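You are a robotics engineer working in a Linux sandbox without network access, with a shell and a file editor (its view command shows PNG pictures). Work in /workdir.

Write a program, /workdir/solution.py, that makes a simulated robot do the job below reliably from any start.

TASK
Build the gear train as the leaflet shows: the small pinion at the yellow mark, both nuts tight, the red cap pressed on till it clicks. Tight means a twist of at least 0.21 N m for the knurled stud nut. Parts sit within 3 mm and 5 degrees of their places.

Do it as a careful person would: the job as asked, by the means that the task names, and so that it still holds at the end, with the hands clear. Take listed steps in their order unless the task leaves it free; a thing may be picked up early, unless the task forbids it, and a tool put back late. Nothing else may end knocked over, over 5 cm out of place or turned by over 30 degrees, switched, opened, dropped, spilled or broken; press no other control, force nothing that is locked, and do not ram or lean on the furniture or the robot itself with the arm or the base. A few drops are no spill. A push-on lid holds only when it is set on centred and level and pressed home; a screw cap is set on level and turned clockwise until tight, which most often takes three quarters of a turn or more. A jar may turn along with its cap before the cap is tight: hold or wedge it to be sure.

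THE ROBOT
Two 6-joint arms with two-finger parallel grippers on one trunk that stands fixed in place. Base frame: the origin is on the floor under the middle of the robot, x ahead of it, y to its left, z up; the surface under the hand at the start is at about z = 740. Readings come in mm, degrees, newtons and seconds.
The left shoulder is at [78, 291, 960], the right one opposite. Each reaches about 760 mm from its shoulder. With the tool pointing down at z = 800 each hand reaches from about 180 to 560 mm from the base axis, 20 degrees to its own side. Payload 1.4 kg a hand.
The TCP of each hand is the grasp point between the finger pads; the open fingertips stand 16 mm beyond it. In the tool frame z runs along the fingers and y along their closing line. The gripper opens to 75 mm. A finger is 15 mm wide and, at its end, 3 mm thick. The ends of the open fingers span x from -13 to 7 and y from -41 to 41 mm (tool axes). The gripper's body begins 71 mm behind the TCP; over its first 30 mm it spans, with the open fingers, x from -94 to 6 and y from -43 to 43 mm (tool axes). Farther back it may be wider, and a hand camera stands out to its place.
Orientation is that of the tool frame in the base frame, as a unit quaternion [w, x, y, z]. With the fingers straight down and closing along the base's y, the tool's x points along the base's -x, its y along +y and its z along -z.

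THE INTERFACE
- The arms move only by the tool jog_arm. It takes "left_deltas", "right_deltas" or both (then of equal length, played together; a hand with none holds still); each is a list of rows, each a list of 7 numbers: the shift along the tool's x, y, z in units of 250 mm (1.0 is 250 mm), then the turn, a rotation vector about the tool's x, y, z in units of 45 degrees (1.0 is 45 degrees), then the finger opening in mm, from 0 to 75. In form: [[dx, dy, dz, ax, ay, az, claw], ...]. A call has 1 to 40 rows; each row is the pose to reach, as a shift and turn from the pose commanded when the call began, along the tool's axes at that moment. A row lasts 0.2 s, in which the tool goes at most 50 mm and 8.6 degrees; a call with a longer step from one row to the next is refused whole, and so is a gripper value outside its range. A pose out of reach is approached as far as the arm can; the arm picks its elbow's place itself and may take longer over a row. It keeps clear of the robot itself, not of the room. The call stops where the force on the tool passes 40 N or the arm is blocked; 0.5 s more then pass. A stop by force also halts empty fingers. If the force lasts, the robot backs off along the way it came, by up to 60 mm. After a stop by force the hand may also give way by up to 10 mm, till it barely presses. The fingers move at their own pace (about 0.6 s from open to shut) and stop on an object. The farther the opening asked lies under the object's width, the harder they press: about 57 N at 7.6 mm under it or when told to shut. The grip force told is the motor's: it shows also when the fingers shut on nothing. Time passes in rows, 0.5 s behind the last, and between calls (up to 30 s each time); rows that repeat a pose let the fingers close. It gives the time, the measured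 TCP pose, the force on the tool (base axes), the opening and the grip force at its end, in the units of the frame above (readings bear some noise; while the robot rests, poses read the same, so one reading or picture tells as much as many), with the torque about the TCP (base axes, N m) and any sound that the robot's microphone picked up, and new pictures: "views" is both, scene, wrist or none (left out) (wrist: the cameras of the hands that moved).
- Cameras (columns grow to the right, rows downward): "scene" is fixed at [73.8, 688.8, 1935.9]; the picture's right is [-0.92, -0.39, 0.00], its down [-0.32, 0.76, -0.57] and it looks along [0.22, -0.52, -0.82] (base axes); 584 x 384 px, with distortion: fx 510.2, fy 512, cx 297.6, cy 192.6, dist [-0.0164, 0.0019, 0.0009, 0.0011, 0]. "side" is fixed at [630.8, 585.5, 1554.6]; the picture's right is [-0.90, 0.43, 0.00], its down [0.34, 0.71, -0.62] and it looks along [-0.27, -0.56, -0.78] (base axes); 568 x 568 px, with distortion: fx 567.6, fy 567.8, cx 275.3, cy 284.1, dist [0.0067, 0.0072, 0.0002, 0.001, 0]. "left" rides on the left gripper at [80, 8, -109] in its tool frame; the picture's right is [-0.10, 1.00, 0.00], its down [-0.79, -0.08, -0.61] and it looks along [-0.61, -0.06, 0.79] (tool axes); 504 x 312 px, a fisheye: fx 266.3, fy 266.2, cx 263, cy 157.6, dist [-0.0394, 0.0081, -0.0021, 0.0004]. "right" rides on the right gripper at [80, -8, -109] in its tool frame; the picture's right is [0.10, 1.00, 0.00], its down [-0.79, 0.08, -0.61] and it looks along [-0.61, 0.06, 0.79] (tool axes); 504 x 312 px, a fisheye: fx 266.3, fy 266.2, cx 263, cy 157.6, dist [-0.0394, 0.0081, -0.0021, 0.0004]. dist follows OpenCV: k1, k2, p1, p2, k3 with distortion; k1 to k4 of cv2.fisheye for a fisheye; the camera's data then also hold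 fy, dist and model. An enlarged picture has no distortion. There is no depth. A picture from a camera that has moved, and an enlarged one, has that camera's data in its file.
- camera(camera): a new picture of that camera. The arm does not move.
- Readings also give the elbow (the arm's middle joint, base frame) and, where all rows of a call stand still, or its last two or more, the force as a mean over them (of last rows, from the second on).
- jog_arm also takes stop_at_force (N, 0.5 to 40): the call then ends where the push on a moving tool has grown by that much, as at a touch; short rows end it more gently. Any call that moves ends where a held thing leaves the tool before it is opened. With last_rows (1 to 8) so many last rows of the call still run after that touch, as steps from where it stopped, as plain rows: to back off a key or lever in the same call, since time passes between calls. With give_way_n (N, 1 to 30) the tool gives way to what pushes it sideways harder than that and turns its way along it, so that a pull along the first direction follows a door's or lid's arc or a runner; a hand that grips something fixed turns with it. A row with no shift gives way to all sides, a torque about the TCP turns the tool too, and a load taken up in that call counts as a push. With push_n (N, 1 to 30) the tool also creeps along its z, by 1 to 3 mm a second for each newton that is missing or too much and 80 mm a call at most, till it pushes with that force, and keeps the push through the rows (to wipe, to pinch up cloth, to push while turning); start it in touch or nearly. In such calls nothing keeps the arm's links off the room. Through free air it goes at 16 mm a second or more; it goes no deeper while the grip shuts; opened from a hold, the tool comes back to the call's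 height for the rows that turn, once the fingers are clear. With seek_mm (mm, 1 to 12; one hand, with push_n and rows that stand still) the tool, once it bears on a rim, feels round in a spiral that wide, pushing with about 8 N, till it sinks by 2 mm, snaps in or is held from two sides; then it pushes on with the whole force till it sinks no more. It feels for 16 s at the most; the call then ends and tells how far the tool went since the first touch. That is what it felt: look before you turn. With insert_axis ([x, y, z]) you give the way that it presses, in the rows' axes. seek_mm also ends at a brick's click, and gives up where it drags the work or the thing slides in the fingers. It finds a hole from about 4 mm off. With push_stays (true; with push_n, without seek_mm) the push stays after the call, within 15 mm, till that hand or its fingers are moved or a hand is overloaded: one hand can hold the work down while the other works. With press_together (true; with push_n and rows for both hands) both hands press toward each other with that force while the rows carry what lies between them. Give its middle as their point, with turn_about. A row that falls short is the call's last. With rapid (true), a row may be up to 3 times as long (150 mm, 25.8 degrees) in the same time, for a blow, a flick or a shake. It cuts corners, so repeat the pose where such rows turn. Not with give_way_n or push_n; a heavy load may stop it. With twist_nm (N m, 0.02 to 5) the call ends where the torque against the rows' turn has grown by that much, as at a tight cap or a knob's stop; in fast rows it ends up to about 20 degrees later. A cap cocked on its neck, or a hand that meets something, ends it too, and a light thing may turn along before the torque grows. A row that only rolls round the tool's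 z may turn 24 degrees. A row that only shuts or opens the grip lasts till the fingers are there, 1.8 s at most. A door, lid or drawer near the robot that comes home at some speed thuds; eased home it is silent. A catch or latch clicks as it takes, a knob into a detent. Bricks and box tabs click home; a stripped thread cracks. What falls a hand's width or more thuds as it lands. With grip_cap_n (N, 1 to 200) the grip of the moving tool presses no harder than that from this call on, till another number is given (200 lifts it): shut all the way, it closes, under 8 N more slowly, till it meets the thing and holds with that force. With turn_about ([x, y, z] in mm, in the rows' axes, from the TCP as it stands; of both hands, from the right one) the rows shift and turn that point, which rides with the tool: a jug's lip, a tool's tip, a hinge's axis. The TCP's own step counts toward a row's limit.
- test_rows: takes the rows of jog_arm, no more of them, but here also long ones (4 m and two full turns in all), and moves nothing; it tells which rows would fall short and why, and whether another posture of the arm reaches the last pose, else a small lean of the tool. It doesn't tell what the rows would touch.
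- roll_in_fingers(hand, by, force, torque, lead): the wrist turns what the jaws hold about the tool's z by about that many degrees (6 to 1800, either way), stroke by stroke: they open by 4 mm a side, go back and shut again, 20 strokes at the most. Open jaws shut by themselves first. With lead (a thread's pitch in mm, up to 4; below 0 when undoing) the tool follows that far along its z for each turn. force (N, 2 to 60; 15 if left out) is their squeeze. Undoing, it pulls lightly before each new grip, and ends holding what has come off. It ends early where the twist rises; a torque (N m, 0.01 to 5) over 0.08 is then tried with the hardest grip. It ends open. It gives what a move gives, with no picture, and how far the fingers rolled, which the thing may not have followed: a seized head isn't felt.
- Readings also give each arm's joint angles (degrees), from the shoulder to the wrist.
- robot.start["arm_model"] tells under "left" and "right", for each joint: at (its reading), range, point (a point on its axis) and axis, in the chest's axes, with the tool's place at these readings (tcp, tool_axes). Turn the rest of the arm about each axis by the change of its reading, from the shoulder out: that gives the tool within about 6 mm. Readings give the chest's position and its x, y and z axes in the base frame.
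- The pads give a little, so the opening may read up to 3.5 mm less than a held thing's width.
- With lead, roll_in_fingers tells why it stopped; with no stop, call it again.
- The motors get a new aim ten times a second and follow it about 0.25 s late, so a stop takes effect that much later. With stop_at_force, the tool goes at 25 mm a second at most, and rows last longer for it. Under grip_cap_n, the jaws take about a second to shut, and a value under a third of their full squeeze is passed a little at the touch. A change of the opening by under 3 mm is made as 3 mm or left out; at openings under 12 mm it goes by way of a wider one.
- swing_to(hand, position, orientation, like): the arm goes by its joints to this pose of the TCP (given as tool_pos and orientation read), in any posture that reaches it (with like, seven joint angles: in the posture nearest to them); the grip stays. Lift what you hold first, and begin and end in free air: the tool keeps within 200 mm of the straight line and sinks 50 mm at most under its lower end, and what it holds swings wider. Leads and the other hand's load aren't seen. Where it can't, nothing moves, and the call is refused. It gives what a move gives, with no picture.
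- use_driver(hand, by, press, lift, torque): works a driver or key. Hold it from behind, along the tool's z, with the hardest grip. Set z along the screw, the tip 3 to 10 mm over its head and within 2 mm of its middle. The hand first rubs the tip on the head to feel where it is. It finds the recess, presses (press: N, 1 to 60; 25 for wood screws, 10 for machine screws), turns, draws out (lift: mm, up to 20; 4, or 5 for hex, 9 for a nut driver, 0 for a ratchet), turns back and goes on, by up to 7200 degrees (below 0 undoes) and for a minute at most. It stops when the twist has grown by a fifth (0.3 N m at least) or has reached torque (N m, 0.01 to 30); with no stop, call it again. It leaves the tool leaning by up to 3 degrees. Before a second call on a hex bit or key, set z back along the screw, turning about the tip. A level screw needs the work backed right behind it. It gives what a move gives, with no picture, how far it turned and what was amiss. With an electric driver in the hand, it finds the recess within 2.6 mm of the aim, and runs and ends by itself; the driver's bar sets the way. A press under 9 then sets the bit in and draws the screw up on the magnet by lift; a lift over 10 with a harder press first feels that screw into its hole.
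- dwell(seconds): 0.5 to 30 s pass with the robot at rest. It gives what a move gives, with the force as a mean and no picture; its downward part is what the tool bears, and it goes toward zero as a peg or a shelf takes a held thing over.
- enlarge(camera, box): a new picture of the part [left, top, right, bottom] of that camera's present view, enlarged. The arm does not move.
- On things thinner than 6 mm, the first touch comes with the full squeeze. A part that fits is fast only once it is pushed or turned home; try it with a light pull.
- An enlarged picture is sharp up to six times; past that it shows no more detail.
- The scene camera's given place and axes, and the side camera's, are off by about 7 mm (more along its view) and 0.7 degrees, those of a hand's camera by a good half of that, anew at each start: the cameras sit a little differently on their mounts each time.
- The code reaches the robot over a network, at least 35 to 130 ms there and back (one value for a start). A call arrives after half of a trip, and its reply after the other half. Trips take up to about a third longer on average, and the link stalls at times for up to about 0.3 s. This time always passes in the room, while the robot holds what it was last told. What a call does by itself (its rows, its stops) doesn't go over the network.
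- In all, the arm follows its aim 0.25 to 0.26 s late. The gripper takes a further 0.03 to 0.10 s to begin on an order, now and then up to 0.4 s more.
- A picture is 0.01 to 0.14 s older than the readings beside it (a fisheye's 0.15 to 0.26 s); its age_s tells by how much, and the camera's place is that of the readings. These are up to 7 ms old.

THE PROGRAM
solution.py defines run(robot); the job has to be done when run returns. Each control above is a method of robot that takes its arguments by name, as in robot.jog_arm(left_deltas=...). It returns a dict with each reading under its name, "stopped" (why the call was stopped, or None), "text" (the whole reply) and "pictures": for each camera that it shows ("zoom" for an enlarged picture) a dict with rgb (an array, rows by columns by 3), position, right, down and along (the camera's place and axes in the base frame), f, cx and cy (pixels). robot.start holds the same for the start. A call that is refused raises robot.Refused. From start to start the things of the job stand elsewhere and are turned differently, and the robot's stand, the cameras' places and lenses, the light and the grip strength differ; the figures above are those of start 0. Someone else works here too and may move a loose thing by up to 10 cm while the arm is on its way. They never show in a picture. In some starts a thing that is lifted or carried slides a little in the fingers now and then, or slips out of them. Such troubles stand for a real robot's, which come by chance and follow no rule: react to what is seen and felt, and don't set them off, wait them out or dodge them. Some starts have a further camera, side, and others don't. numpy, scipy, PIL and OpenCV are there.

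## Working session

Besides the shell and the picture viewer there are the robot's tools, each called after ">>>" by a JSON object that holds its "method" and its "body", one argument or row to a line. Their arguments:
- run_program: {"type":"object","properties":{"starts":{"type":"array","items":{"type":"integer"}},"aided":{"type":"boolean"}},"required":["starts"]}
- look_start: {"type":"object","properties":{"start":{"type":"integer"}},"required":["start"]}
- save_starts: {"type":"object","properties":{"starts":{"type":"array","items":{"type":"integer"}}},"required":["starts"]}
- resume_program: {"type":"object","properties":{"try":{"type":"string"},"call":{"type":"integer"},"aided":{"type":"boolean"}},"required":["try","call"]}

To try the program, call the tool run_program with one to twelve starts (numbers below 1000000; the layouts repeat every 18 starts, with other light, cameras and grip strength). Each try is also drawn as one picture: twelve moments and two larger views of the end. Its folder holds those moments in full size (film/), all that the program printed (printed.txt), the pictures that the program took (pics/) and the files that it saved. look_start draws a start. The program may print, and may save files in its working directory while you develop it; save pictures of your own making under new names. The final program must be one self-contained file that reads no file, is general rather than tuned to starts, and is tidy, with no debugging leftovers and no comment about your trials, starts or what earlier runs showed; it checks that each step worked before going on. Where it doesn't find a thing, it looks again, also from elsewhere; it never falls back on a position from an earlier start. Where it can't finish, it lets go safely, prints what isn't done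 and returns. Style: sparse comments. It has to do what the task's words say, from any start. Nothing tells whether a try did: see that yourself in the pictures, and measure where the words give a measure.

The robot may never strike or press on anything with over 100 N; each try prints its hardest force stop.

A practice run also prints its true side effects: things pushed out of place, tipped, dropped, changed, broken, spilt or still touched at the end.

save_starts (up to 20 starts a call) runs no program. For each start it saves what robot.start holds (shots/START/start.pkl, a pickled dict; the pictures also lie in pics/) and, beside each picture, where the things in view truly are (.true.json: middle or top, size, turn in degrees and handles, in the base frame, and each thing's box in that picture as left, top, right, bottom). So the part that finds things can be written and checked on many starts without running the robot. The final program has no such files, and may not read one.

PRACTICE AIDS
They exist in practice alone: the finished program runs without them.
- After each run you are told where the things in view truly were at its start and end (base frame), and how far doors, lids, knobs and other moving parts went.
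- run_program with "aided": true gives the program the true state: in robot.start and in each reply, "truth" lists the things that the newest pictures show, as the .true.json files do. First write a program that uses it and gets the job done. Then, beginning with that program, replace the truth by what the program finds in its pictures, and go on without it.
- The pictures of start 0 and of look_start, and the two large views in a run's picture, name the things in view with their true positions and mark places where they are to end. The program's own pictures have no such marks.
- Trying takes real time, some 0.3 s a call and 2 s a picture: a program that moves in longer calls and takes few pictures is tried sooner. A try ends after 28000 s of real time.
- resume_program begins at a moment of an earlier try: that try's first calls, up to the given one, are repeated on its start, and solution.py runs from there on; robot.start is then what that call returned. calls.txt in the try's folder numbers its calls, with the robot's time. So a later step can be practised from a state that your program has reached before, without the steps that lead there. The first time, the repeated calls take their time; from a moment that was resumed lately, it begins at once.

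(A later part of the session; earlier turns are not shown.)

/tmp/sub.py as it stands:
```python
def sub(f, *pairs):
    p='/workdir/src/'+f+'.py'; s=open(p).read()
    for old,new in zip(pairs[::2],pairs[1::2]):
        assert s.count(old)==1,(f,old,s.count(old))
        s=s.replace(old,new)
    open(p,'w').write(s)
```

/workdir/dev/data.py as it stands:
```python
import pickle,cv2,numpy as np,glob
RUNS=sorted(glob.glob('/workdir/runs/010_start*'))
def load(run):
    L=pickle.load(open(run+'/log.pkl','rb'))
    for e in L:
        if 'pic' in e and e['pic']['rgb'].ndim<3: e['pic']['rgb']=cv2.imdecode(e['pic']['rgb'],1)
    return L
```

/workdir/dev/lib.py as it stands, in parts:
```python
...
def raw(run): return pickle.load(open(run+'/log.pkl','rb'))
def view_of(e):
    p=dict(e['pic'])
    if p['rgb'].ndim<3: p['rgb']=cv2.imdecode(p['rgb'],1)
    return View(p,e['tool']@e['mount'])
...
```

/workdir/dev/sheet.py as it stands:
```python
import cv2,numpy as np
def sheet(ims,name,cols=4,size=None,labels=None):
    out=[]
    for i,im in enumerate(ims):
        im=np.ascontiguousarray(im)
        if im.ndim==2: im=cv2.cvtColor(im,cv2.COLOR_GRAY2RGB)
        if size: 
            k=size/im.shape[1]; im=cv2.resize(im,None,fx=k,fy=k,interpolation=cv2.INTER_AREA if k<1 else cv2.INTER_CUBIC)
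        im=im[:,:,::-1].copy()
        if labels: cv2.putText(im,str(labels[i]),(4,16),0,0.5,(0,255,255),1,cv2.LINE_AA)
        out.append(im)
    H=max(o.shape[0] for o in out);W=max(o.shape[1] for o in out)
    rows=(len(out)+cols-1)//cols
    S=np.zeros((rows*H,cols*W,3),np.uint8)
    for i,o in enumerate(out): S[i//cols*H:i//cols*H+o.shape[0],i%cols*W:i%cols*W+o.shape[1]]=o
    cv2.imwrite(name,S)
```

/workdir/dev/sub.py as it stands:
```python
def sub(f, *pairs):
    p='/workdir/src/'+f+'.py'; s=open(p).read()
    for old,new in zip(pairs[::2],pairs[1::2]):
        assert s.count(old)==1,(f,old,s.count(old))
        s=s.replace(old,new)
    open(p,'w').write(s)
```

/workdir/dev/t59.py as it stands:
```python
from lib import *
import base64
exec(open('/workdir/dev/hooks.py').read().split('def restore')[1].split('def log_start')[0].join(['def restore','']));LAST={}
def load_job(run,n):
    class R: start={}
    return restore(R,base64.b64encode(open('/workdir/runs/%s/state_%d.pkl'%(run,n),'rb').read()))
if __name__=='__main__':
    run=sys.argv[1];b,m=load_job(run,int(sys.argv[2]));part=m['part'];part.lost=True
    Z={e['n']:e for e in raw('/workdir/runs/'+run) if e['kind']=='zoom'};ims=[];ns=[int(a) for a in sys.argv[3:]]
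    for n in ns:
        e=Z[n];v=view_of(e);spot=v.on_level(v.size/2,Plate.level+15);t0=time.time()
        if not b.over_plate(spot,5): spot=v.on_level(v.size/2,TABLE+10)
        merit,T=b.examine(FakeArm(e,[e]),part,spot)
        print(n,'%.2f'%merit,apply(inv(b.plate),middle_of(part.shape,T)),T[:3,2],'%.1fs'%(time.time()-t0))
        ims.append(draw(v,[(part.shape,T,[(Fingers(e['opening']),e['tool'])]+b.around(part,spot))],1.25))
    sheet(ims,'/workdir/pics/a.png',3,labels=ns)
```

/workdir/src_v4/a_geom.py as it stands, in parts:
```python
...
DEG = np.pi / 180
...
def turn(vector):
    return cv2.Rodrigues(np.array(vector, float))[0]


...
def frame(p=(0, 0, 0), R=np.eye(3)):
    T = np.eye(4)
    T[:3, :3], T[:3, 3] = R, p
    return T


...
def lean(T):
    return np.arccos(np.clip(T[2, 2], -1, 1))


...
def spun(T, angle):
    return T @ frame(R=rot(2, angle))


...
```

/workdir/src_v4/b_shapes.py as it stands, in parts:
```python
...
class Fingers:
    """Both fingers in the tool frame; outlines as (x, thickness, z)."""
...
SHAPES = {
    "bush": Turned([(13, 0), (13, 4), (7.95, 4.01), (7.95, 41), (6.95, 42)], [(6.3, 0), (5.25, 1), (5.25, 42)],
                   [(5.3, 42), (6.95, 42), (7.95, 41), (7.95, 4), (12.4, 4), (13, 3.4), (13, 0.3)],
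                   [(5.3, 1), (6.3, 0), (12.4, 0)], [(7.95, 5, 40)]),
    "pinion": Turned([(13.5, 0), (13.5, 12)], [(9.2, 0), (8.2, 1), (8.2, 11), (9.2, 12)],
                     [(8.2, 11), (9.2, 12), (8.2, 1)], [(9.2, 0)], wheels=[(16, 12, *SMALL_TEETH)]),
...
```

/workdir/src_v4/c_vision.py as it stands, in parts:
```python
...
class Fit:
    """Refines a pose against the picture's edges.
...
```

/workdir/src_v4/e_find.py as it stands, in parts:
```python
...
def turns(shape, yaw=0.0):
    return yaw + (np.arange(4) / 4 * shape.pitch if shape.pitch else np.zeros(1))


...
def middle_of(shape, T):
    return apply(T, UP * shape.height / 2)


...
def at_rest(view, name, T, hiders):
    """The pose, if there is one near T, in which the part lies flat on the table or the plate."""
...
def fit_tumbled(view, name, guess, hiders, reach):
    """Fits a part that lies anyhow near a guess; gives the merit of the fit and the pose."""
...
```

View /workdir/pics/a1.png

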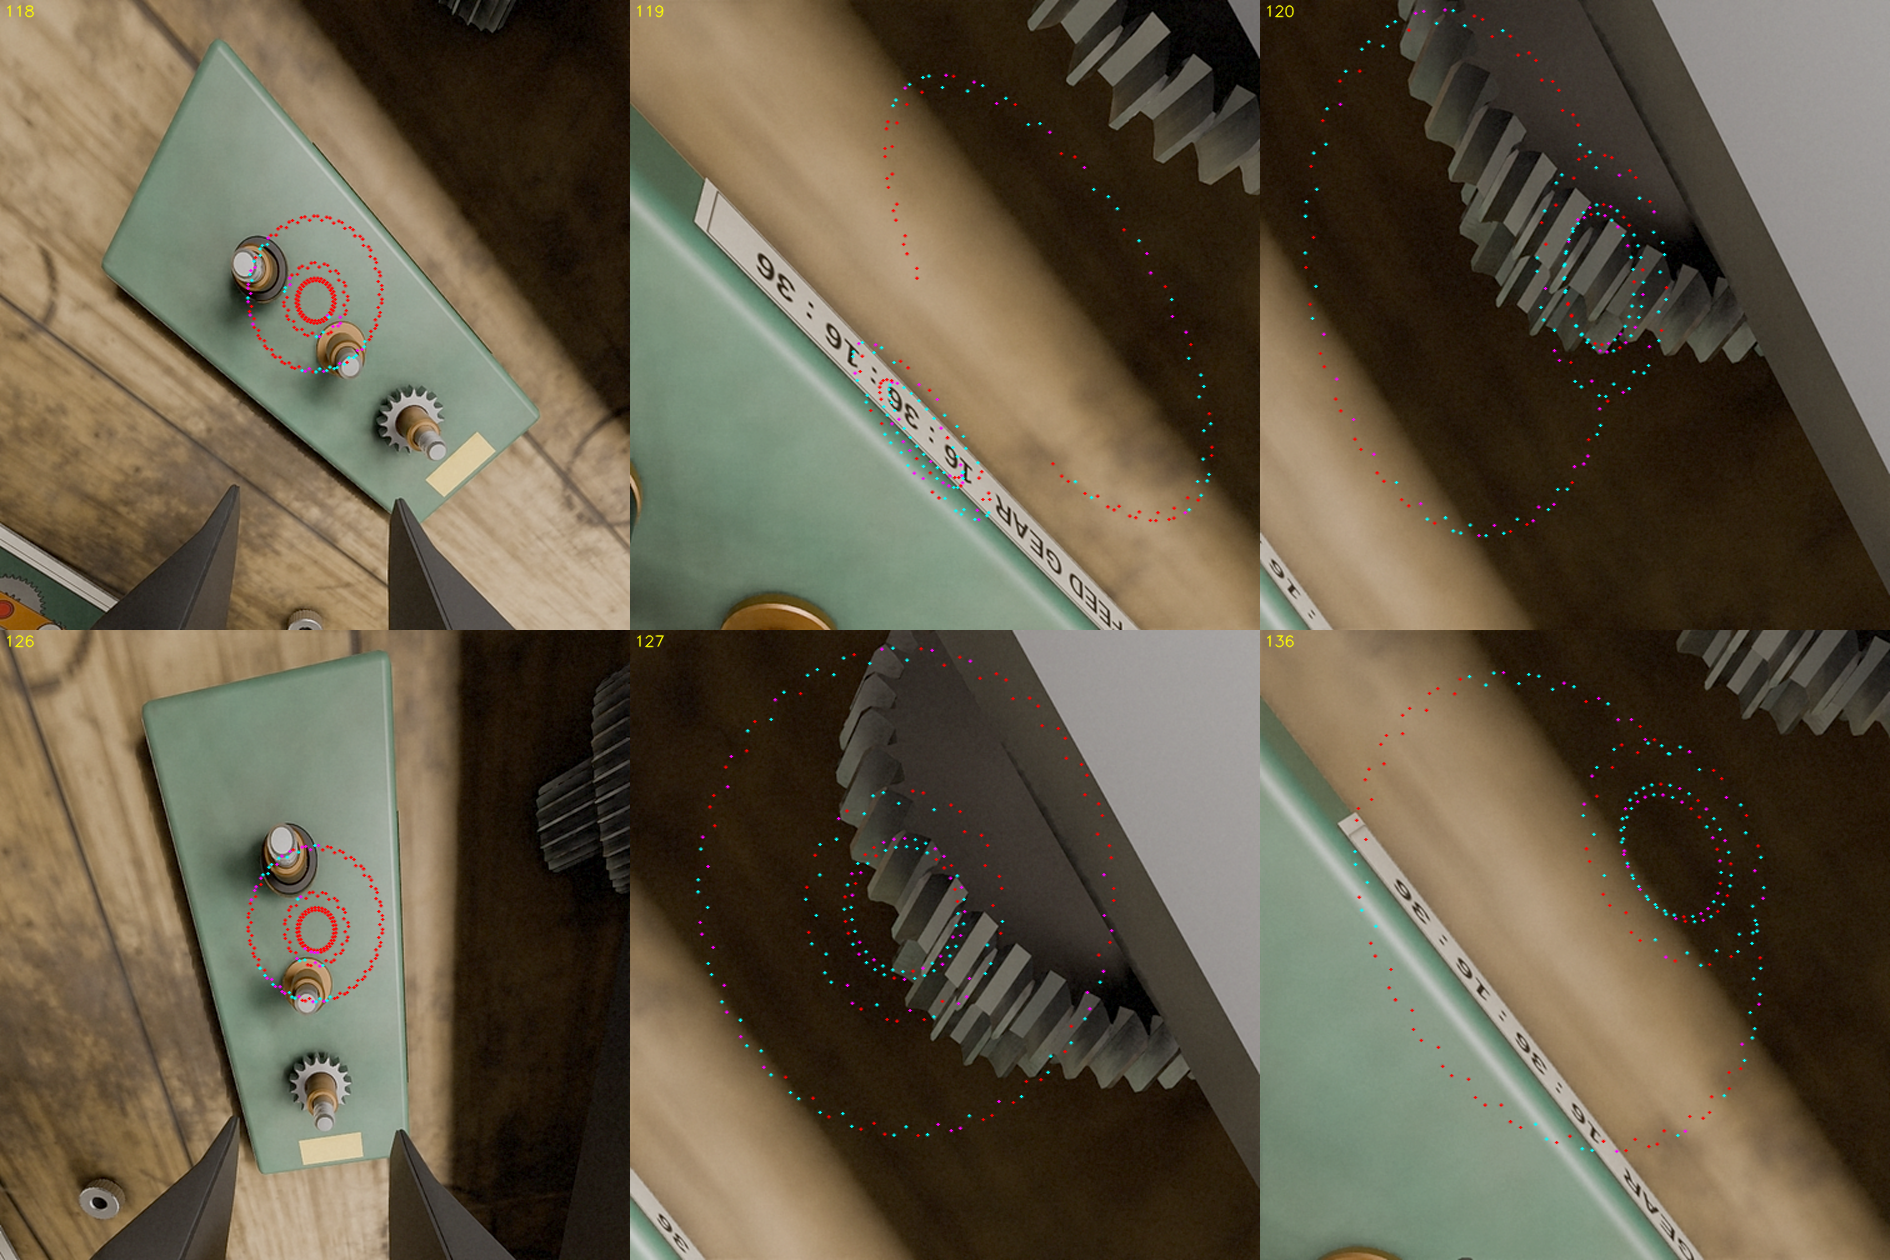

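View /workdir/pics/a2.png

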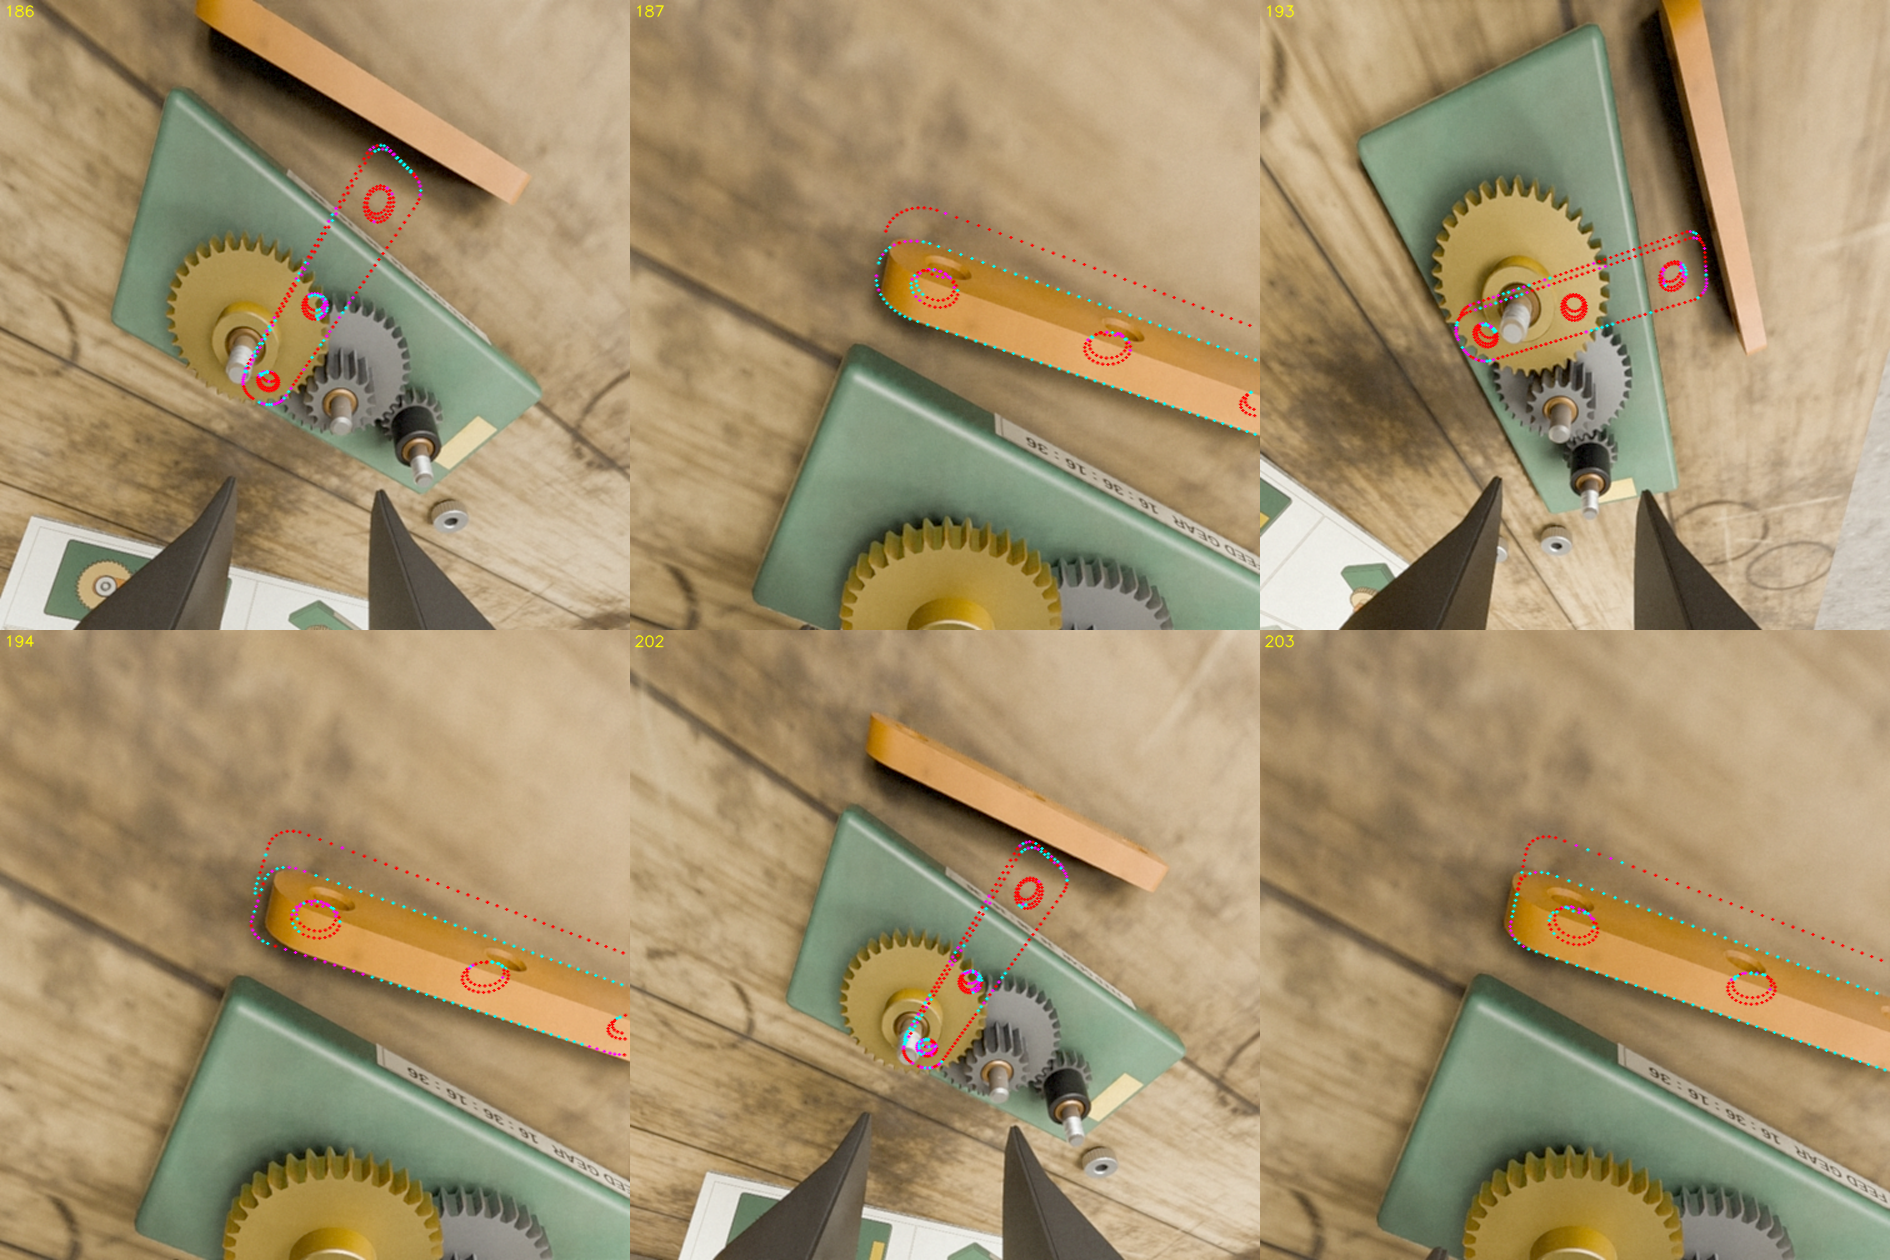

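View /workdir/pics/a3.png

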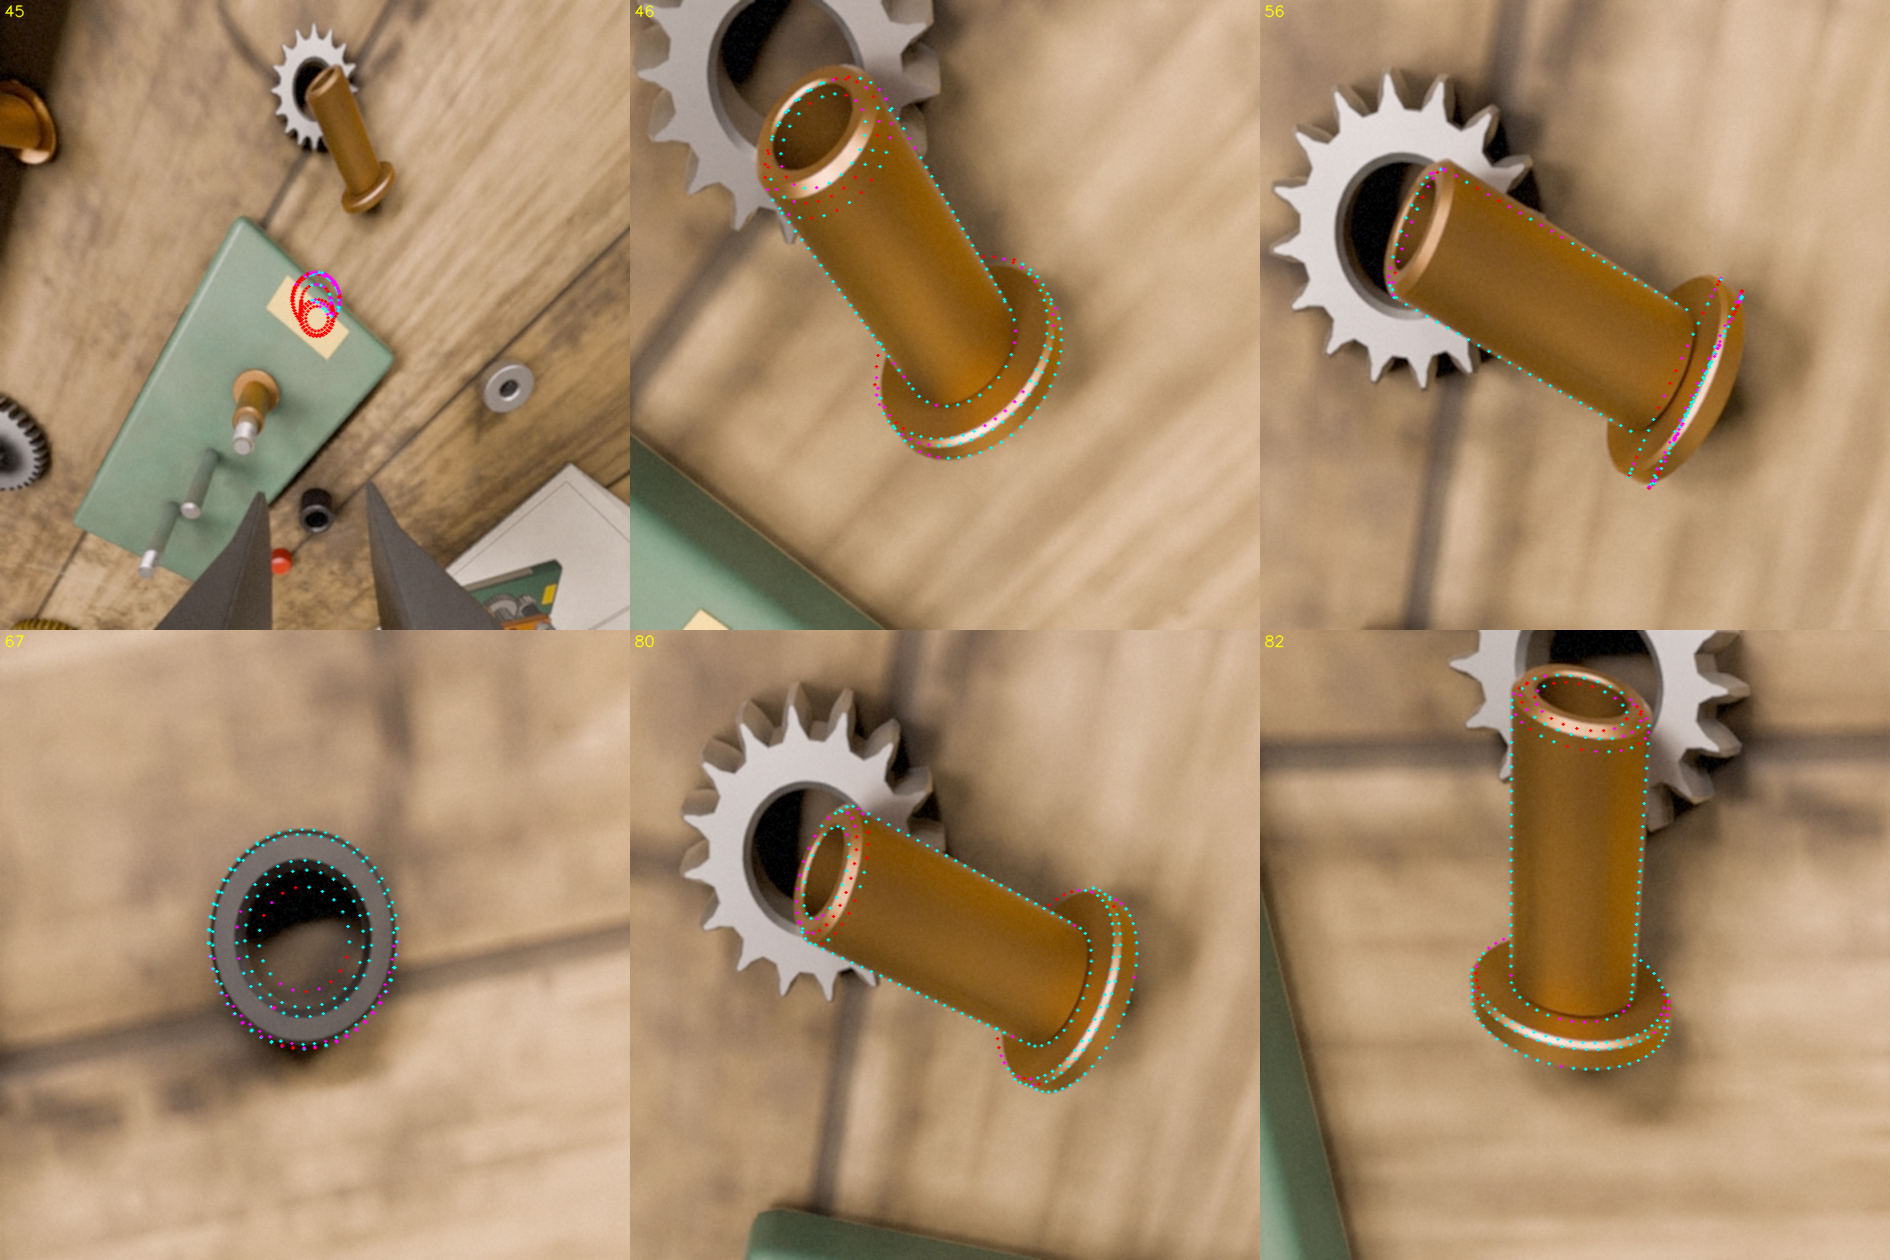

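```bash
cd /workdir && cat src/c_vision.py && sed -n 1,140p src/b_shapes.py
```

```text
# ---------------------------------------------------------------- vision

RAY = np.cumsum(np.minimum(0.4 * 1.18 ** np.arange(48), 4.0))


class View:
    """An undistorted picture with the pose of its camera."""

    def __init__(self, picture, camera):
        self.rgb, self.camera = picture["rgb"], camera
        self.f, self.centre = picture["f"], np.array([picture["cx"], picture["cy"]])
        self.size = np.array(self.rgb.shape[1::-1])
        self.light = self.rgb.astype(np.float32) + 16
        self.cache = {}

    def project(self, P):
        X = apply(inv(self.camera), P)
        return self.f * X[..., :2] / np.maximum(X[..., 2:], 1) + self.centre

    def ray(self, pixel):
        pixel = np.asarray(pixel, float)
        ray = np.concatenate([(pixel - self.centre) / self.f, np.ones_like(pixel[..., :1])], -1)
        return ray @ self.camera[:3, :3].T

    def on_level(self, pixel, z):
        ray = self.ray(pixel)
        return self.camera[:3, 3] + ray * (z - self.camera[2, 3]) / np.minimum(ray[..., 2:], -0.02)

    def shows(self, pixel, border=3):
        return ((pixel > border) & (pixel < self.size - 1 - border)).all(-1)

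    def pixels_per_mm(self, P):
        return self.f / np.maximum(apply(inv(self.camera), P)[..., 2], 20)

    def sample(self, pixels, blur):
        blur = round(blur * 2) / 2 + 0.25
        if blur not in self.cache:
            self.cache[blur] = cv2.GaussianBlur(self.light, (0, 0), blur)
        pixels = pixels.astype(np.float32)
        return cv2.remap(self.cache[blur], pixels[..., 0], pixels[..., 1], cv2.INTER_LINEAR,
                         borderMode=cv2.BORDER_REPLICATE)

    def edge_maps(self, shrink):
        """How clearly an edge with each of eight normals runs through each pixel of the shrunk picture."""
        if ("maps", shrink) not in self.cache:
            small = np.log(cv2.GaussianBlur(self.light, (0, 0), 0.6 * shrink)[::shrink, ::shrink])
            gx, gy = (cv2.Sobel(small, cv2.CV_32F, 1 - k, k) / 8 for k in (0, 1))
            xx, xy, yy = (gx * gx).sum(2), (gx * gy).sum(2), (gy * gy).sum(2)
            strength = np.sqrt(xx + yy)
            normal = 0.5 * np.arctan2(2 * xy, xx - yy)
            strength = strength / (strength + cv2.GaussianBlur(strength, (0, 0), 2.5) + 0.04)
            maps = [strength * (np.cos(normal - k * np.pi / 8) ** 8 - 0.27) for k in range(8)]
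            self.cache["maps", shrink] = np.array([cv2.GaussianBlur(m, (0, 0), 0.6) for m in maps], np.float32)
        return self.cache["maps", shrink]


def hidden(P, eye, things):
    steps = P[:, None] + unit(eye - P)[:, None] * RAY[:, None]
    out = np.zeros(len(P), bool)
    for shape, T in things:
        out |= shape.inside(apply(inv(T), steps)).any(1)
    return out


def seen_edges(view, shape, T, hiders=()):
    eye = view.camera[:3, 3]
    E = shape.edges(apply(inv(T), eye))
    E = E[view.shows(view.project(apply(T, E[:, :3])))]
    own = [] if isinstance(shape, Fingers) else [(shape, T)]
    return E[~hidden(apply(T, E[:, :3]), eye, own + list(hiders))]


def in_picture(view, E, T):
    """Pixels and unit normals of edge rows."""
    u = view.project(apply(T, E[:, :3]))
    t = unit(view.project(apply(T, E[:, :3] + 0.1 * E[:, 3:6])) - u)
    n = np.c_[-t[:, 1], t[:, 0]]
    redder = ((view.project(apply(T, E[:, :3] + 0.1 * E[:, 6:])) - u) * n).sum(1)
    return u, np.where(redder[:, None] < 0, -n, n)


def find_edges(view, E, T, reach):
    """Looks along each edge's normal; gives the pixel found, the normal and whether there was an edge."""
    u, n = in_picture(view, E, T)
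    span = np.clip(reach * np.median(view.pixels_per_mm(apply(T, E[:, :3]))), 2.5, 90)
    blur, step = max(0.7, span / 12), max(0.5, span / 16)
    s = np.arange(-np.ceil(span / step) - 2, np.ceil(span / step) + 3) * step
    across = u[:, None] + s[None, :, None] * n[:, None]
    colour = sum(view.sample(across + o * (n @ [[0, 1], [-1, 0]])[:, None], blur) for o in (-1.5, 0, 1.5)) / 3
    redness = np.log(colour[..., 0] / colour[..., 1])
    contrast = norm((colour[:, 2:] - colour[:, :-2]) / colour.mean(1, keepdims=True))
    response = np.where(E[:, 6:].any(1)[:, None], 2.5 * (redness[:, 2:] - redness[:, :-2]), contrast)
    response *= (blur + 0.5) / (2 * step)
    a, b, c = response[:, :-2], response[:, 1:-1], response[:, 2:]
    s = s[2:-2]
    peaks = np.where((b >= a) & (b >= c) & (b > 0.045), np.sqrt(np.abs(b)) * np.exp(-(s / span) ** 2), 0)
    pick = np.arange(len(u)), peaks.argmax(1)
    a, b, c = a[pick], b[pick], c[pick]
    offset = s[pick[1]] + step * np.clip((a - c) / (2 * (a - 2 * b + c) - 1e-9), -1, 1)
    return u + offset[:, None] * n, n, peaks[pick] > 0


def sweep(view, shape, poses, reach, hiders=(), grain=0.45, spacing=0.0):
    """The best of the poses, each slid across the picture by up to reach; gives its score, pose and pixel shift.

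    Points that lie closer in the picture than the spacing count as one.
    """
    scale = view.pixels_per_mm(poses[0][:3, 3])
    shrink = max(1, int(round(scale * grain)))
    maps, r = view.edge_maps(shrink), int(reach * scale / shrink) + 1
    if ("padded", shrink, r) not in view.cache:
        view.cache["padded", shrink, r] = np.pad(maps, ((0, 0), (r, r + 1), (r, r + 1)))
    maps = view.cache["padded", shrink, r]
    best = (-1.0, poses[0], np.zeros(2))
    for T in poses:
        E = seen_edges(view, shape, T, hiders)
        if len(E) < 20:
            continue
        u, n = in_picture(view, E, T)
        if spacing:
            keep = np.unique(np.rint(u / (spacing * scale)) @ [1, 1e4], return_index=True)[1]
            u, n = u[keep], n[keep]
        total = np.zeros((2 * r + 1, 2 * r + 1), np.float32)
        for (x, y), k in zip(np.rint(u / shrink).astype(int), np.rint(heading(n.T) / np.pi * 8).astype(int) % 8):
            total += maps[k, y:y + 2 * r + 1, x:x + 2 * r + 1]
        y, x = np.unravel_index(total.argmax(), total.shape)
        score = total[y, x] / (len(u) + 20)
        if score > best[0]:
            best = (score, T, np.array([x - r, y - r], float) * shrink)
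    return best


def slide(view, T, shift, normal, anchor=(0, 0, 0)):
    """Moves a pose within a plane so that its anchor point moves by so many pixels."""
    p, eye = apply(T, anchor), view.camera[:3, 3]
    ray = view.ray(view.project(p) + shift)
    return moved(T, eye + ray * ((p - eye) @ normal) / (ray @ normal) - p)


class Fit:
    """Refines a pose against the picture's edges.

    sigma gives how far the pose may be off the prior: degrees about, then mm along, the axes of the frame 'about'.
    """

    def __init__(self, views, shape, T, sigma, reaches, hiders=(), about=None, prior=None):
        prior = T if prior is None else prior
        about = frame(prior[:3, 3]) if about is None else about
        stiffness = np.diag(1 / (np.array(sigma) * np.repeat([DEG, 1], 3)) ** 2)
        self.shape, self.pose, self.support, self.count, self.information = shape, T, 0.0, 0, stiffness * 0
        for reach in reaches:
            found = [(v, E, *find_edges(v, E, self.pose, reach)) for v in views
                     for E in [seen_edges(v, shape, self.pose, hiders)] if len(E)]
            if not found:
                return
            for k in range(4):
                r, J, scale, good = (np.concatenate(a) for a in zip(*(self.rows(about, *f) for f in found)))
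                spread = np.maximum(0.6, scale * reach / (1.5 if k < 2 else 4))
                weight = good / (1 + (r / spread) ** 2) ** 2 / np.maximum(spread, 0.15 * scale) ** 2 / 4
                self.information = J.T @ (J * weight[:, None])
                off = inv(about) @ self.pose @ inv(prior) @ about
                off = np.r_[turn_of(off), off[:3, 3]]
                d = -np.linalg.solve(self.information + stiffness, J.T @ (weight * r) + stiffness @ off)
                self.pose = about @ frame(d[3:], turn(d[:3])) @ inv(about) @ self.pose
            self.count = len(r)
            self.support = np.mean(good & (np.abs(r) < np.maximum(0.9, 0.25 * scale)))

    def rows(self, about, view, E, pixel, n, good):
        P = apply(self.pose, E[:, :3])
        X = apply(inv(view.camera), P)
        r = ((view.project(P) - pixel) * n).sum(1)
        g = np.c_[n, -(n * X[:, :2]).sum(1) / X[:, 2]] * (view.f / X[:, 2:])
        g = g @ view.camera[:3, :3].T @ about[:3, :3]
        return r, np.c_[np.cross(apply(inv(about), P), g), g], view.f / X[:, 2], good


# ---------------------------------------------------------------- shapes
# edges(eye) gives rows of point, tangent and, for the green plate's borders,
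# the way in which the picture gets redder. inside(P) tells what a shape hides.

def edge_rows(P, tangent, redder=(0, 0, 0)):
    return np.hstack([P, np.broadcast_to(tangent, P.shape), np.broadcast_to(redder, P.shape)])


def line(a, b, step=2.0, redder=(0, 0, 0)):
    a, b = np.array(a, float), np.array(b, float)
    n = max(1, int(round(norm(b - a) / step)))
    return edge_rows(a + (np.arange(n)[:, None] + 0.5) / n * (b - a), unit(b - a), redder)


def ring(r, z, centre=(0, 0), arc=(0, 2 * np.pi)):
    n = int(np.clip(r * 4, 20, 56) * (arc[1] - arc[0]) / (2 * np.pi))
    a = arc[0] + (np.arange(n) + 0.5) / n * (arc[1] - arc[0])
    c, s = np.cos(a), np.sin(a)
    return edge_rows(np.c_[centre[0] + r * c, centre[1] + r * s, z + 0 * a], np.c_[-s, c, 0 * a])


def flanks(eye, r, z0, z1, centre=(0, 0)):
    """The two outlines of an upright cylinder."""
    v = eye[:2] - centre
    spread = np.arccos(min(r / (norm(v) + 1e-9), 1))
    feet = [centre + r * np.array([np.cos(a), np.sin(a)]) for a in heading(v) + np.array([-spread, spread])]
    return np.vstack([line([*f, z0], [*f, z1], 1.5) for f in feet])


def teeth(count, z, root, root_half, tip, tip_half):
    corners = np.array([[root, -root_half, z], [tip, -tip_half, z], [tip, tip_half, z], [root, root_half, z]])
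    rows = []
    for k in range(count):
        c = corners @ rot(2, 2 * np.pi * k / count).T
        following = rot(2, 2 * np.pi * (k + 1) / count) @ corners[0]
        rows += [line(c[0], c[1], 2.5), line(c[2], c[3], 2.5), line(c[3], following, 2.5)]
    return np.vstack(rows)


def ribs(count, z, root, root_half, tip, _):
    """The lands and the roots of a wheel's teeth, as they show from the side."""
    return [np.vstack([line([*foot, z - 10.5], [*foot, z - 1.5], 2.2) for k in range(count) for s in (-1, 1)
                       for foot in [rot(2, 2 * np.pi * k / count)[:2, :2] @ [r, s * half]]])
            for r, half in ((tip + 1.2, 0.55), (root, root_half))]


class Turned:
    """A round part. Its profile, its bore and the rings seen from above and below are (radius, height) pairs."""

    def __init__(self, outer, bore, rings, under, walls=(), wheels=()):
        self.outer, self.bore, self.walls = np.array(outer, float), np.array(bore, float), walls
        self.height, self.radius = self.outer[-1, 1], self.outer[:, 0].max()
        self.fixed = np.vstack([ring(r, z) for r, z in rings] + [teeth(*w) for w in wheels])
        self.under = np.vstack([ring(r, z) for r, z in under] + [teeth(w[0], 0, *w[2:]) for w in wheels[-1:]])
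        self.ribs = [(E, facing) for w in wheels for E, facing in zip(ribs(*w), (0.1, 0.8))]
        self.period = 2 * np.pi / np.gcd.reduce([w[0] for w in wheels]) if wheels else 0.0
        self.pitch = 2 * np.pi / max(w[0] for w in wheels) if wheels else 0.0
        self.skin = np.vstack([ring(r + 3.5 * any(r == w[2] for w in wheels), z)[::2, :3] for r, z in outer])

    def edges(self, eye):
        rows = [self.fixed] + [flanks(eye, *w) for w in self.walls]
        if eye[2] < 0.5 * norm(eye[:2]):
            rows += [self.under] + [E[unit(E[:, :2]) @ unit(eye)[:2] > facing] for E, facing in self.ribs]
        return np.vstack(rows)

    def inside(self, P):
        r, z = np.hypot(P[..., 0], P[..., 1]), P[..., 2]
        return ((z > 0.1) & (z < self.height - 0.1) & (r < np.interp(z, *self.outer.T[::-1]) - 0.15)
                & (r > np.interp(z, *self.bore.T[::-1]) + 0.15))


class Bar:
    """The tie bar; x points to its round end."""
    height, radius, period, pitch = 10.0, 68.0, 2 * np.pi, 0.0

    def __init__(self, half=68.0, side=14.0, square=7.0, rounded=12.5, hole=5.3, chamfer=1.2):
        self.half, self.side, self.corners, self.hole, self.chamfer = half, side, (square, rounded), hole, chamfer
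        rows = []
        for z in (0.0, self.height):
            rows += [line([square - half, s * side, z], [half - rounded, s * side, z], 3) for s in (-1, 1)]
            rows.append(line([-half, square - side, z], [-half, side - square, z]))
            for k, (sx, sy, r) in enumerate([(1, 1, rounded), (-1, 1, square), (-1, -1, square), (1, -1, rounded)]):
                rows.append(ring(r, z, (sx * (half - r), sy * (side - r)), (k * np.pi / 2, (k + 1) * np.pi / 2)))
        for at in ((-52, 0), (0, 0), (52, 0)):
            rows += [ring(hole + chamfer, 10, at), ring(hole, 10 - chamfer, at), ring(hole, chamfer, at)]
        self.fixed = np.vstack(rows)
        self.skin = self.fixed[::2, :3]

    def edges(self, eye):
        return self.fixed

    def inside(self, P):
        corner, rise = np.where(P[..., 0] < 0, *self.corners), np.abs(P[..., 2] - 5)
        out = np.maximum(np.abs(P[..., :2]) - [self.half, self.side] + corner[..., None], 0)
        hole = np.hypot(wrap(P[..., 0], 52), P[..., 1]) - np.maximum(rise - 5 + self.chamfer, 0)
        return (norm(out) < corner - 0.15) & (rise < 4.9) & (hole > self.hole + 0.15)


class Plate:
    """The origin is under the middle stud at the height of the plate's top; y points to the yellow mark."""
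    level = TABLE + 22
    half, fillet, skirt, label = (51.95, 114.7), 5.4, 16.8, 4.2
    mark = (20.5, 90.55, 109.3, 0.25)
    studs = {1: 66.1, 0: 61.1, -1: 66.1}
    shank, tips = 4.96, {1: (3.43, 4.75, 2.3), 0: (3.4, 4.9, 1.8)}

    def __init__(self, fitted=(), with_studs=True):
        self.fitted, self.with_studs = fitted, with_studs

    def edges(self, eye):
        rows = []
        for axis in (0, 1):
            along = np.eye(3)[1 - axis] * (self.half[1 - axis] - 10)
            for out in np.eye(3)[axis] * [[-1], [1]]:
                side = out * self.half[axis]
                if eye @ out < self.half[axis]:
                    centre = side - (out + UP) * self.fillet
                    normal = unit(np.cross(along, centre - eye))
                    normal *= np.sign(normal @ out)
                    rim = centre + normal * self.fillet
                    rows.append(line(rim - along, rim + along, 4, normal))
                    continue
                foot, print_top = side - UP * self.skirt, side - UP * self.label
                for a, b in [(-1, -0.65), (0.65, 1)] if out[0] < 0 else [(-1, 1)]:
                    rows.append(line(foot + a * along, foot + b * along, 6, out - UP))
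                if out[0] < 0 and eye @ out > self.half[0] + 12:
                    rows.append(line(print_top - 0.53 * along, print_top + 0.53 * along, 4, -UP))
        x, y0, y1, z = self.mark
        corners = np.array([[-x, y0, z], [x, y0, z], [x, y1, z], [-x, y1, z]])
        for a, b in zip(corners, np.roll(corners, -1, 0)):
            rows.append(line(a + unit(b - a) * 2, b - unit(b - a) * 2, 2, np.cross(UP, unit(b - a))))
        for k, top in self.studs.items() if self.with_studs else ():
            at, (face, cone, length) = (0, 52 * k), self.tips[abs(k)]
            rows += [flanks(eye, self.shank, 8, top - 5, at), ring(face, top, at), ring(cone, top - length, at)]
        for part in self.fitted if self.with_studs else ():
            if part.name == "bush":
                rows.append(part.shape.edges(eye - part.place)[::2] + np.r_[part.place, np.zeros(6)])
        return np.vstack(rows)
```

```bash
cd /workdir/dev && cat > t63.py <<'E'
from lib import *
Z={e['n']:e for e in raw('/workdir/runs/036_start9') if e['kind']=='zoom'}
for n in (46,55,56,58,65,66,70,79,80,82,89,90):
    e=Z[n];v=view_of(e);name,T,m=e['fits'][0];h=[(Fingers(e['opening']),e['tool'])];sh=SHAPES[name]
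    out='%d %.2f l%.0f z%.0f'%(n,m['merit'],lean(T)/DEG,middle_of(sh,T)[2])
    for k in range(3):
        me,T=fit_tumbled(v,name,T,h,4);out+=' | %.2f l%.0f z%.0f'%(me,lean(T)/DEG,middle_of(sh,T)[2])
    print(out)
E
python t63.py
```

```text
46 0.77 l64 z759 | 0.82 l66 z760 | 0.88 l67 z760 | 1.05 l70 z759
55 0.63 l97 z751 | 0.61 l97 z751 | 0.61 l97 z751 | 0.61 l97 z751
56 0.79 l97 z751 | 0.70 l97 z751 | 0.81 l97 z751 | 0.73 l97 z751
58 0.79 l65 z759 | 0.85 l67 z760 | 0.85 l68 z760 | 1.06 l70 z759
65 0.68 l97 z751 | 0.63 l97 z751 | 0.61 l97 z751 | 0.63 l97 z751
66 0.82 l97 z751 | 0.72 l97 z751 | 0.77 l97 z751 | 0.74 l97 z751
70 0.79 l66 z759 | 1.01 l70 z759 | 1.04 l70 z759 | 1.04 l70 z759
79 0.61 l64 z764 | 0.79 l66 z758 | 1.01 l70 z758 | 1.05 l70 z758
80 0.83 l68 z758 | 1.02 l70 z759 | 1.04 l70 z759 | 1.04 l70 z759
82 0.85 l68 z754 | 1.01 l70 z759 | 1.03 l70 z759 | 1.05 l70 z758
89 0.82 l97 z751 | 0.74 l97 z751 | 0.73 l97 z751 | 0.56 l103 z735
90 0.73 l70 z757 | 0.96 l70 z759 | 0.97 l70 z759 | 0.98 l70 z759
```

```bash
cd /workdir/dev && cat > e2.py <<'E'
from sub import sub
sub('e_find',
'''    T = max(fits, key=lambda fit: fit.support * fit.count ** 0.5).pose
    options = [(T, -0.08)] + [(V, 0.0) for V in at_rest(view, name, T, hiders)]
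''','''    fit = max(fits, key=lambda fit: fit.support * fit.count ** 0.5)
    for _ in range(6):
        further = Fit([view], shape, fit.pose, sigma, [2, 1.2, 1.2, 0.8, 0.5], hiders, fit.pose @ frame(middle))
        if further.support < max(fit.support + 0.005, 0.5):
            break
        fit = further
    options = [(fit.pose, -0.08)] + [(V, 0.0) for V in at_rest(view, name, fit.pose, hiders)]
''')
E
python e2.py; python t63.py
```

```text
46 0.77 l64 z759 | 1.04 l70 z759 | 1.08 l70 z759 | 1.08 l70 z759
55 0.63 l97 z751 | 0.61 l97 z751 | 0.61 l97 z751 | 0.64 l97 z751
56 0.79 l97 z751 | 0.74 l97 z751 | 0.78 l97 z751 | 0.78 l94 z754
58 0.79 l65 z759 | 0.85 l67 z760 | 1.04 l70 z759 | 1.07 l70 z759
65 0.68 l97 z751 | 0.63 l97 z751 | 0.61 l97 z751 | 0.65 l97 z751
66 0.82 l97 z751 | 0.72 l97 z751 | 0.77 l97 z751 | 0.74 l97 z751
70 0.79 l66 z759 | 1.01 l70 z759 | 1.04 l70 z759 | 1.04 l70 z759
79 0.61 l64 z764 | 0.80 l68 z755 | 0.86 l68 z758 | 1.02 l70 z759
80 0.83 l68 z758 | 1.02 l70 z759 | 1.04 l70 z759 | 1.04 l70 z759
82 0.85 l68 z754 | 1.01 l70 z759 | 1.03 l70 z759 | 1.05 l70 z758
89 0.82 l97 z751 | 0.77 l97 z751 | 0.74 l102 z758 | 0.74 l97 z751
90 0.73 l70 z757 | 0.96 l70 z759 | 0.97 l70 z759 | 0.98 l70 z759
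```

```bash
cd /workdir/dev && cat > e3.py <<'E'
from sub import sub
sub('e_find',
'''    tips = product((-8, 0, 8), (-6, 0, 6), (-2, 0, 2)) if bar else product((-8, 0, 8), (-8, 0, 8), (0,))
    poses = [spun(guess @ frame(middle, turn(np.radians(tip))) @ frame(-middle), a)
             for tip in tips for a in turns(shape)]
''','''    sigma = [8, 8, 8 if shape.period else 0.01, 10, 10, 10]

    def tipped(T, degrees):
        return T @ frame(middle, turn(np.radians(degrees))) @ frame(-middle)

    def best_fit(starts):
        fits = (Fit([view], shape, V, sigma, [2, 1.2, 0.8, 0.5, 0.5], hiders, V @ frame(middle)) for V in starts)
        return max(fits, key=lambda fit: fit.support * fit.count ** 0.5)

    tips = product((-8, 0, 8), (-6, 0, 6), (-2, 0, 2)) if bar else product((-8, 0, 8), (-8, 0, 8), (0,))
    poses = [spun(tipped(guess, tip), a) for tip in tips for a in turns(shape)]
''',
'''    starts = [spun(T, a * DEG) @ frame([d, 0, 0]) for a in spins for d in (0, -52, 52)[:3 if bar else 1]]
    sigma = [8, 8, 8 if shape.period else 0.01, 10, 10, 10]
    fits = (Fit([view], shape, V, sigma, [2, 1.2, 0.8, 0.5, 0.5], hiders, V @ frame(middle)) for V in starts)
    fit = max(fits, key=lambda fit: fit.support * fit.count ** 0.5)
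    for _ in range(6):
        further = Fit([view], shape, fit.pose, sigma, [2, 1.2, 1.2, 0.8, 0.5], hiders, fit.pose @ frame(middle))
        if further.support < max(fit.support + 0.005, 0.5):
            break
        fit = further
''','''    fit = best_fit(spun(T, a * DEG) @ frame([d, 0, 0]) for a in spins for d in (0, -52, 52)[:3 if bar else 1])
    while 0.45 < fit.support < 0.9:
        further = best_fit(tipped(fit.pose, tip) for tip in 5 * np.r_[np.eye(2, 3), -np.eye(2, 3)])
        if further.support < fit.support + 0.02:
            break
        fit = further
''')
E
python e3.py; python t63.py; python t59.py 036_start9 108 46 55 56 58 65 66 70 79 80 82 89 90 67 48 76
```

```text
46 0.77 l64 z759 | 1.04 l70 z759 | 1.08 l70 z759 | 1.08 l70 z759
55 0.63 l97 z751 | 0.66 l111 z753 | 0.67 l97 z751 | 0.61 l97 z751
56 0.79 l97 z751 | 0.73 l97 z751 | 0.76 l96 z755 | 0.78 l97 z751
58 0.79 l65 z759 | 1.03 l70 z759 | 1.08 l70 z759 | 1.08 l70 z759
65 0.68 l97 z751 | 0.64 l97 z751 | 0.65 l97 z751 | 0.63 l97 z751
66 0.82 l97 z751 | 0.78 l97 z751 | 0.75 l97 z751 | 0.73 l93 z758
70 0.79 l66 z759 | 1.01 l70 z759 | 1.04 l70 z759 | 1.04 l70 z759
79 0.61 l64 z764 | 0.96 l70 z759 | 1.05 l70 z758 | 1.04 l70 z758
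80 0.83 l68 z758 | 1.02 l70 z759 | 1.04 l70 z759 | 1.04 l70 z759
82 0.85 l68 z754 | 1.01 l70 z759 | 1.03 l70 z759 | 1.05 l70 z758
89 0.82 l97 z751 | 0.78 l97 z751 | 0.74 l97 z751 | 0.73 l102 z758
90 0.73 l70 z757 | 0.96 l70 z759 | 0.97 l70 z759 | 0.98 l70 z759
46 1.02 [-29.16 163.6   -3.19] [-0.89  0.29  0.34] 2.1s
55 0.98 [-28.96 163.73  -2.99] [-0.9   0.29  0.34] 1.5s
56 0.93 [-29.32 163.98  -3.65] [-0.89  0.29  0.34] 2.1s
58 1.01 [-28.97 163.66  -3.07] [-0.89  0.29  0.34] 1.5s
65 0.93 [-28.51 163.58  -3.36] [-0.9   0.29  0.34] 1.4s
66 0.92 [-28.18 163.94  -4.41] [-0.9   0.29  0.33] 1.8s
70 0.99 [-30.27 164.38  -3.3 ] [-0.89  0.29  0.35] 2.0s
79 0.99 [-28.64 163.61  -3.65] [-0.9   0.29  0.34] 1.7s
80 1.01 [-28.68 163.45  -3.66] [-0.9   0.29  0.34] 1.4s
82 0.99 [-30.78 163.38  -3.42] [-0.89  0.29  0.35] 1.9s
89 0.91 [-29.58 163.35  -3.41] [-0.9   0.29  0.34] 2.1s
90 0.89 [-28.62 164.92  -2.79] [-0.9   0.29  0.34] 2.1s
67 0.80 [-50.13 231.7    0.97] [-0.    0.02  1.  ] 2.1s
48 0.78 [-156.3   112.7    -1.21] [-1.   -0.01  0.02] 2.0s
76 0.78 [-158.22  177.14  -11.07] [-0.99  0.01 -0.12] 1.9s
```

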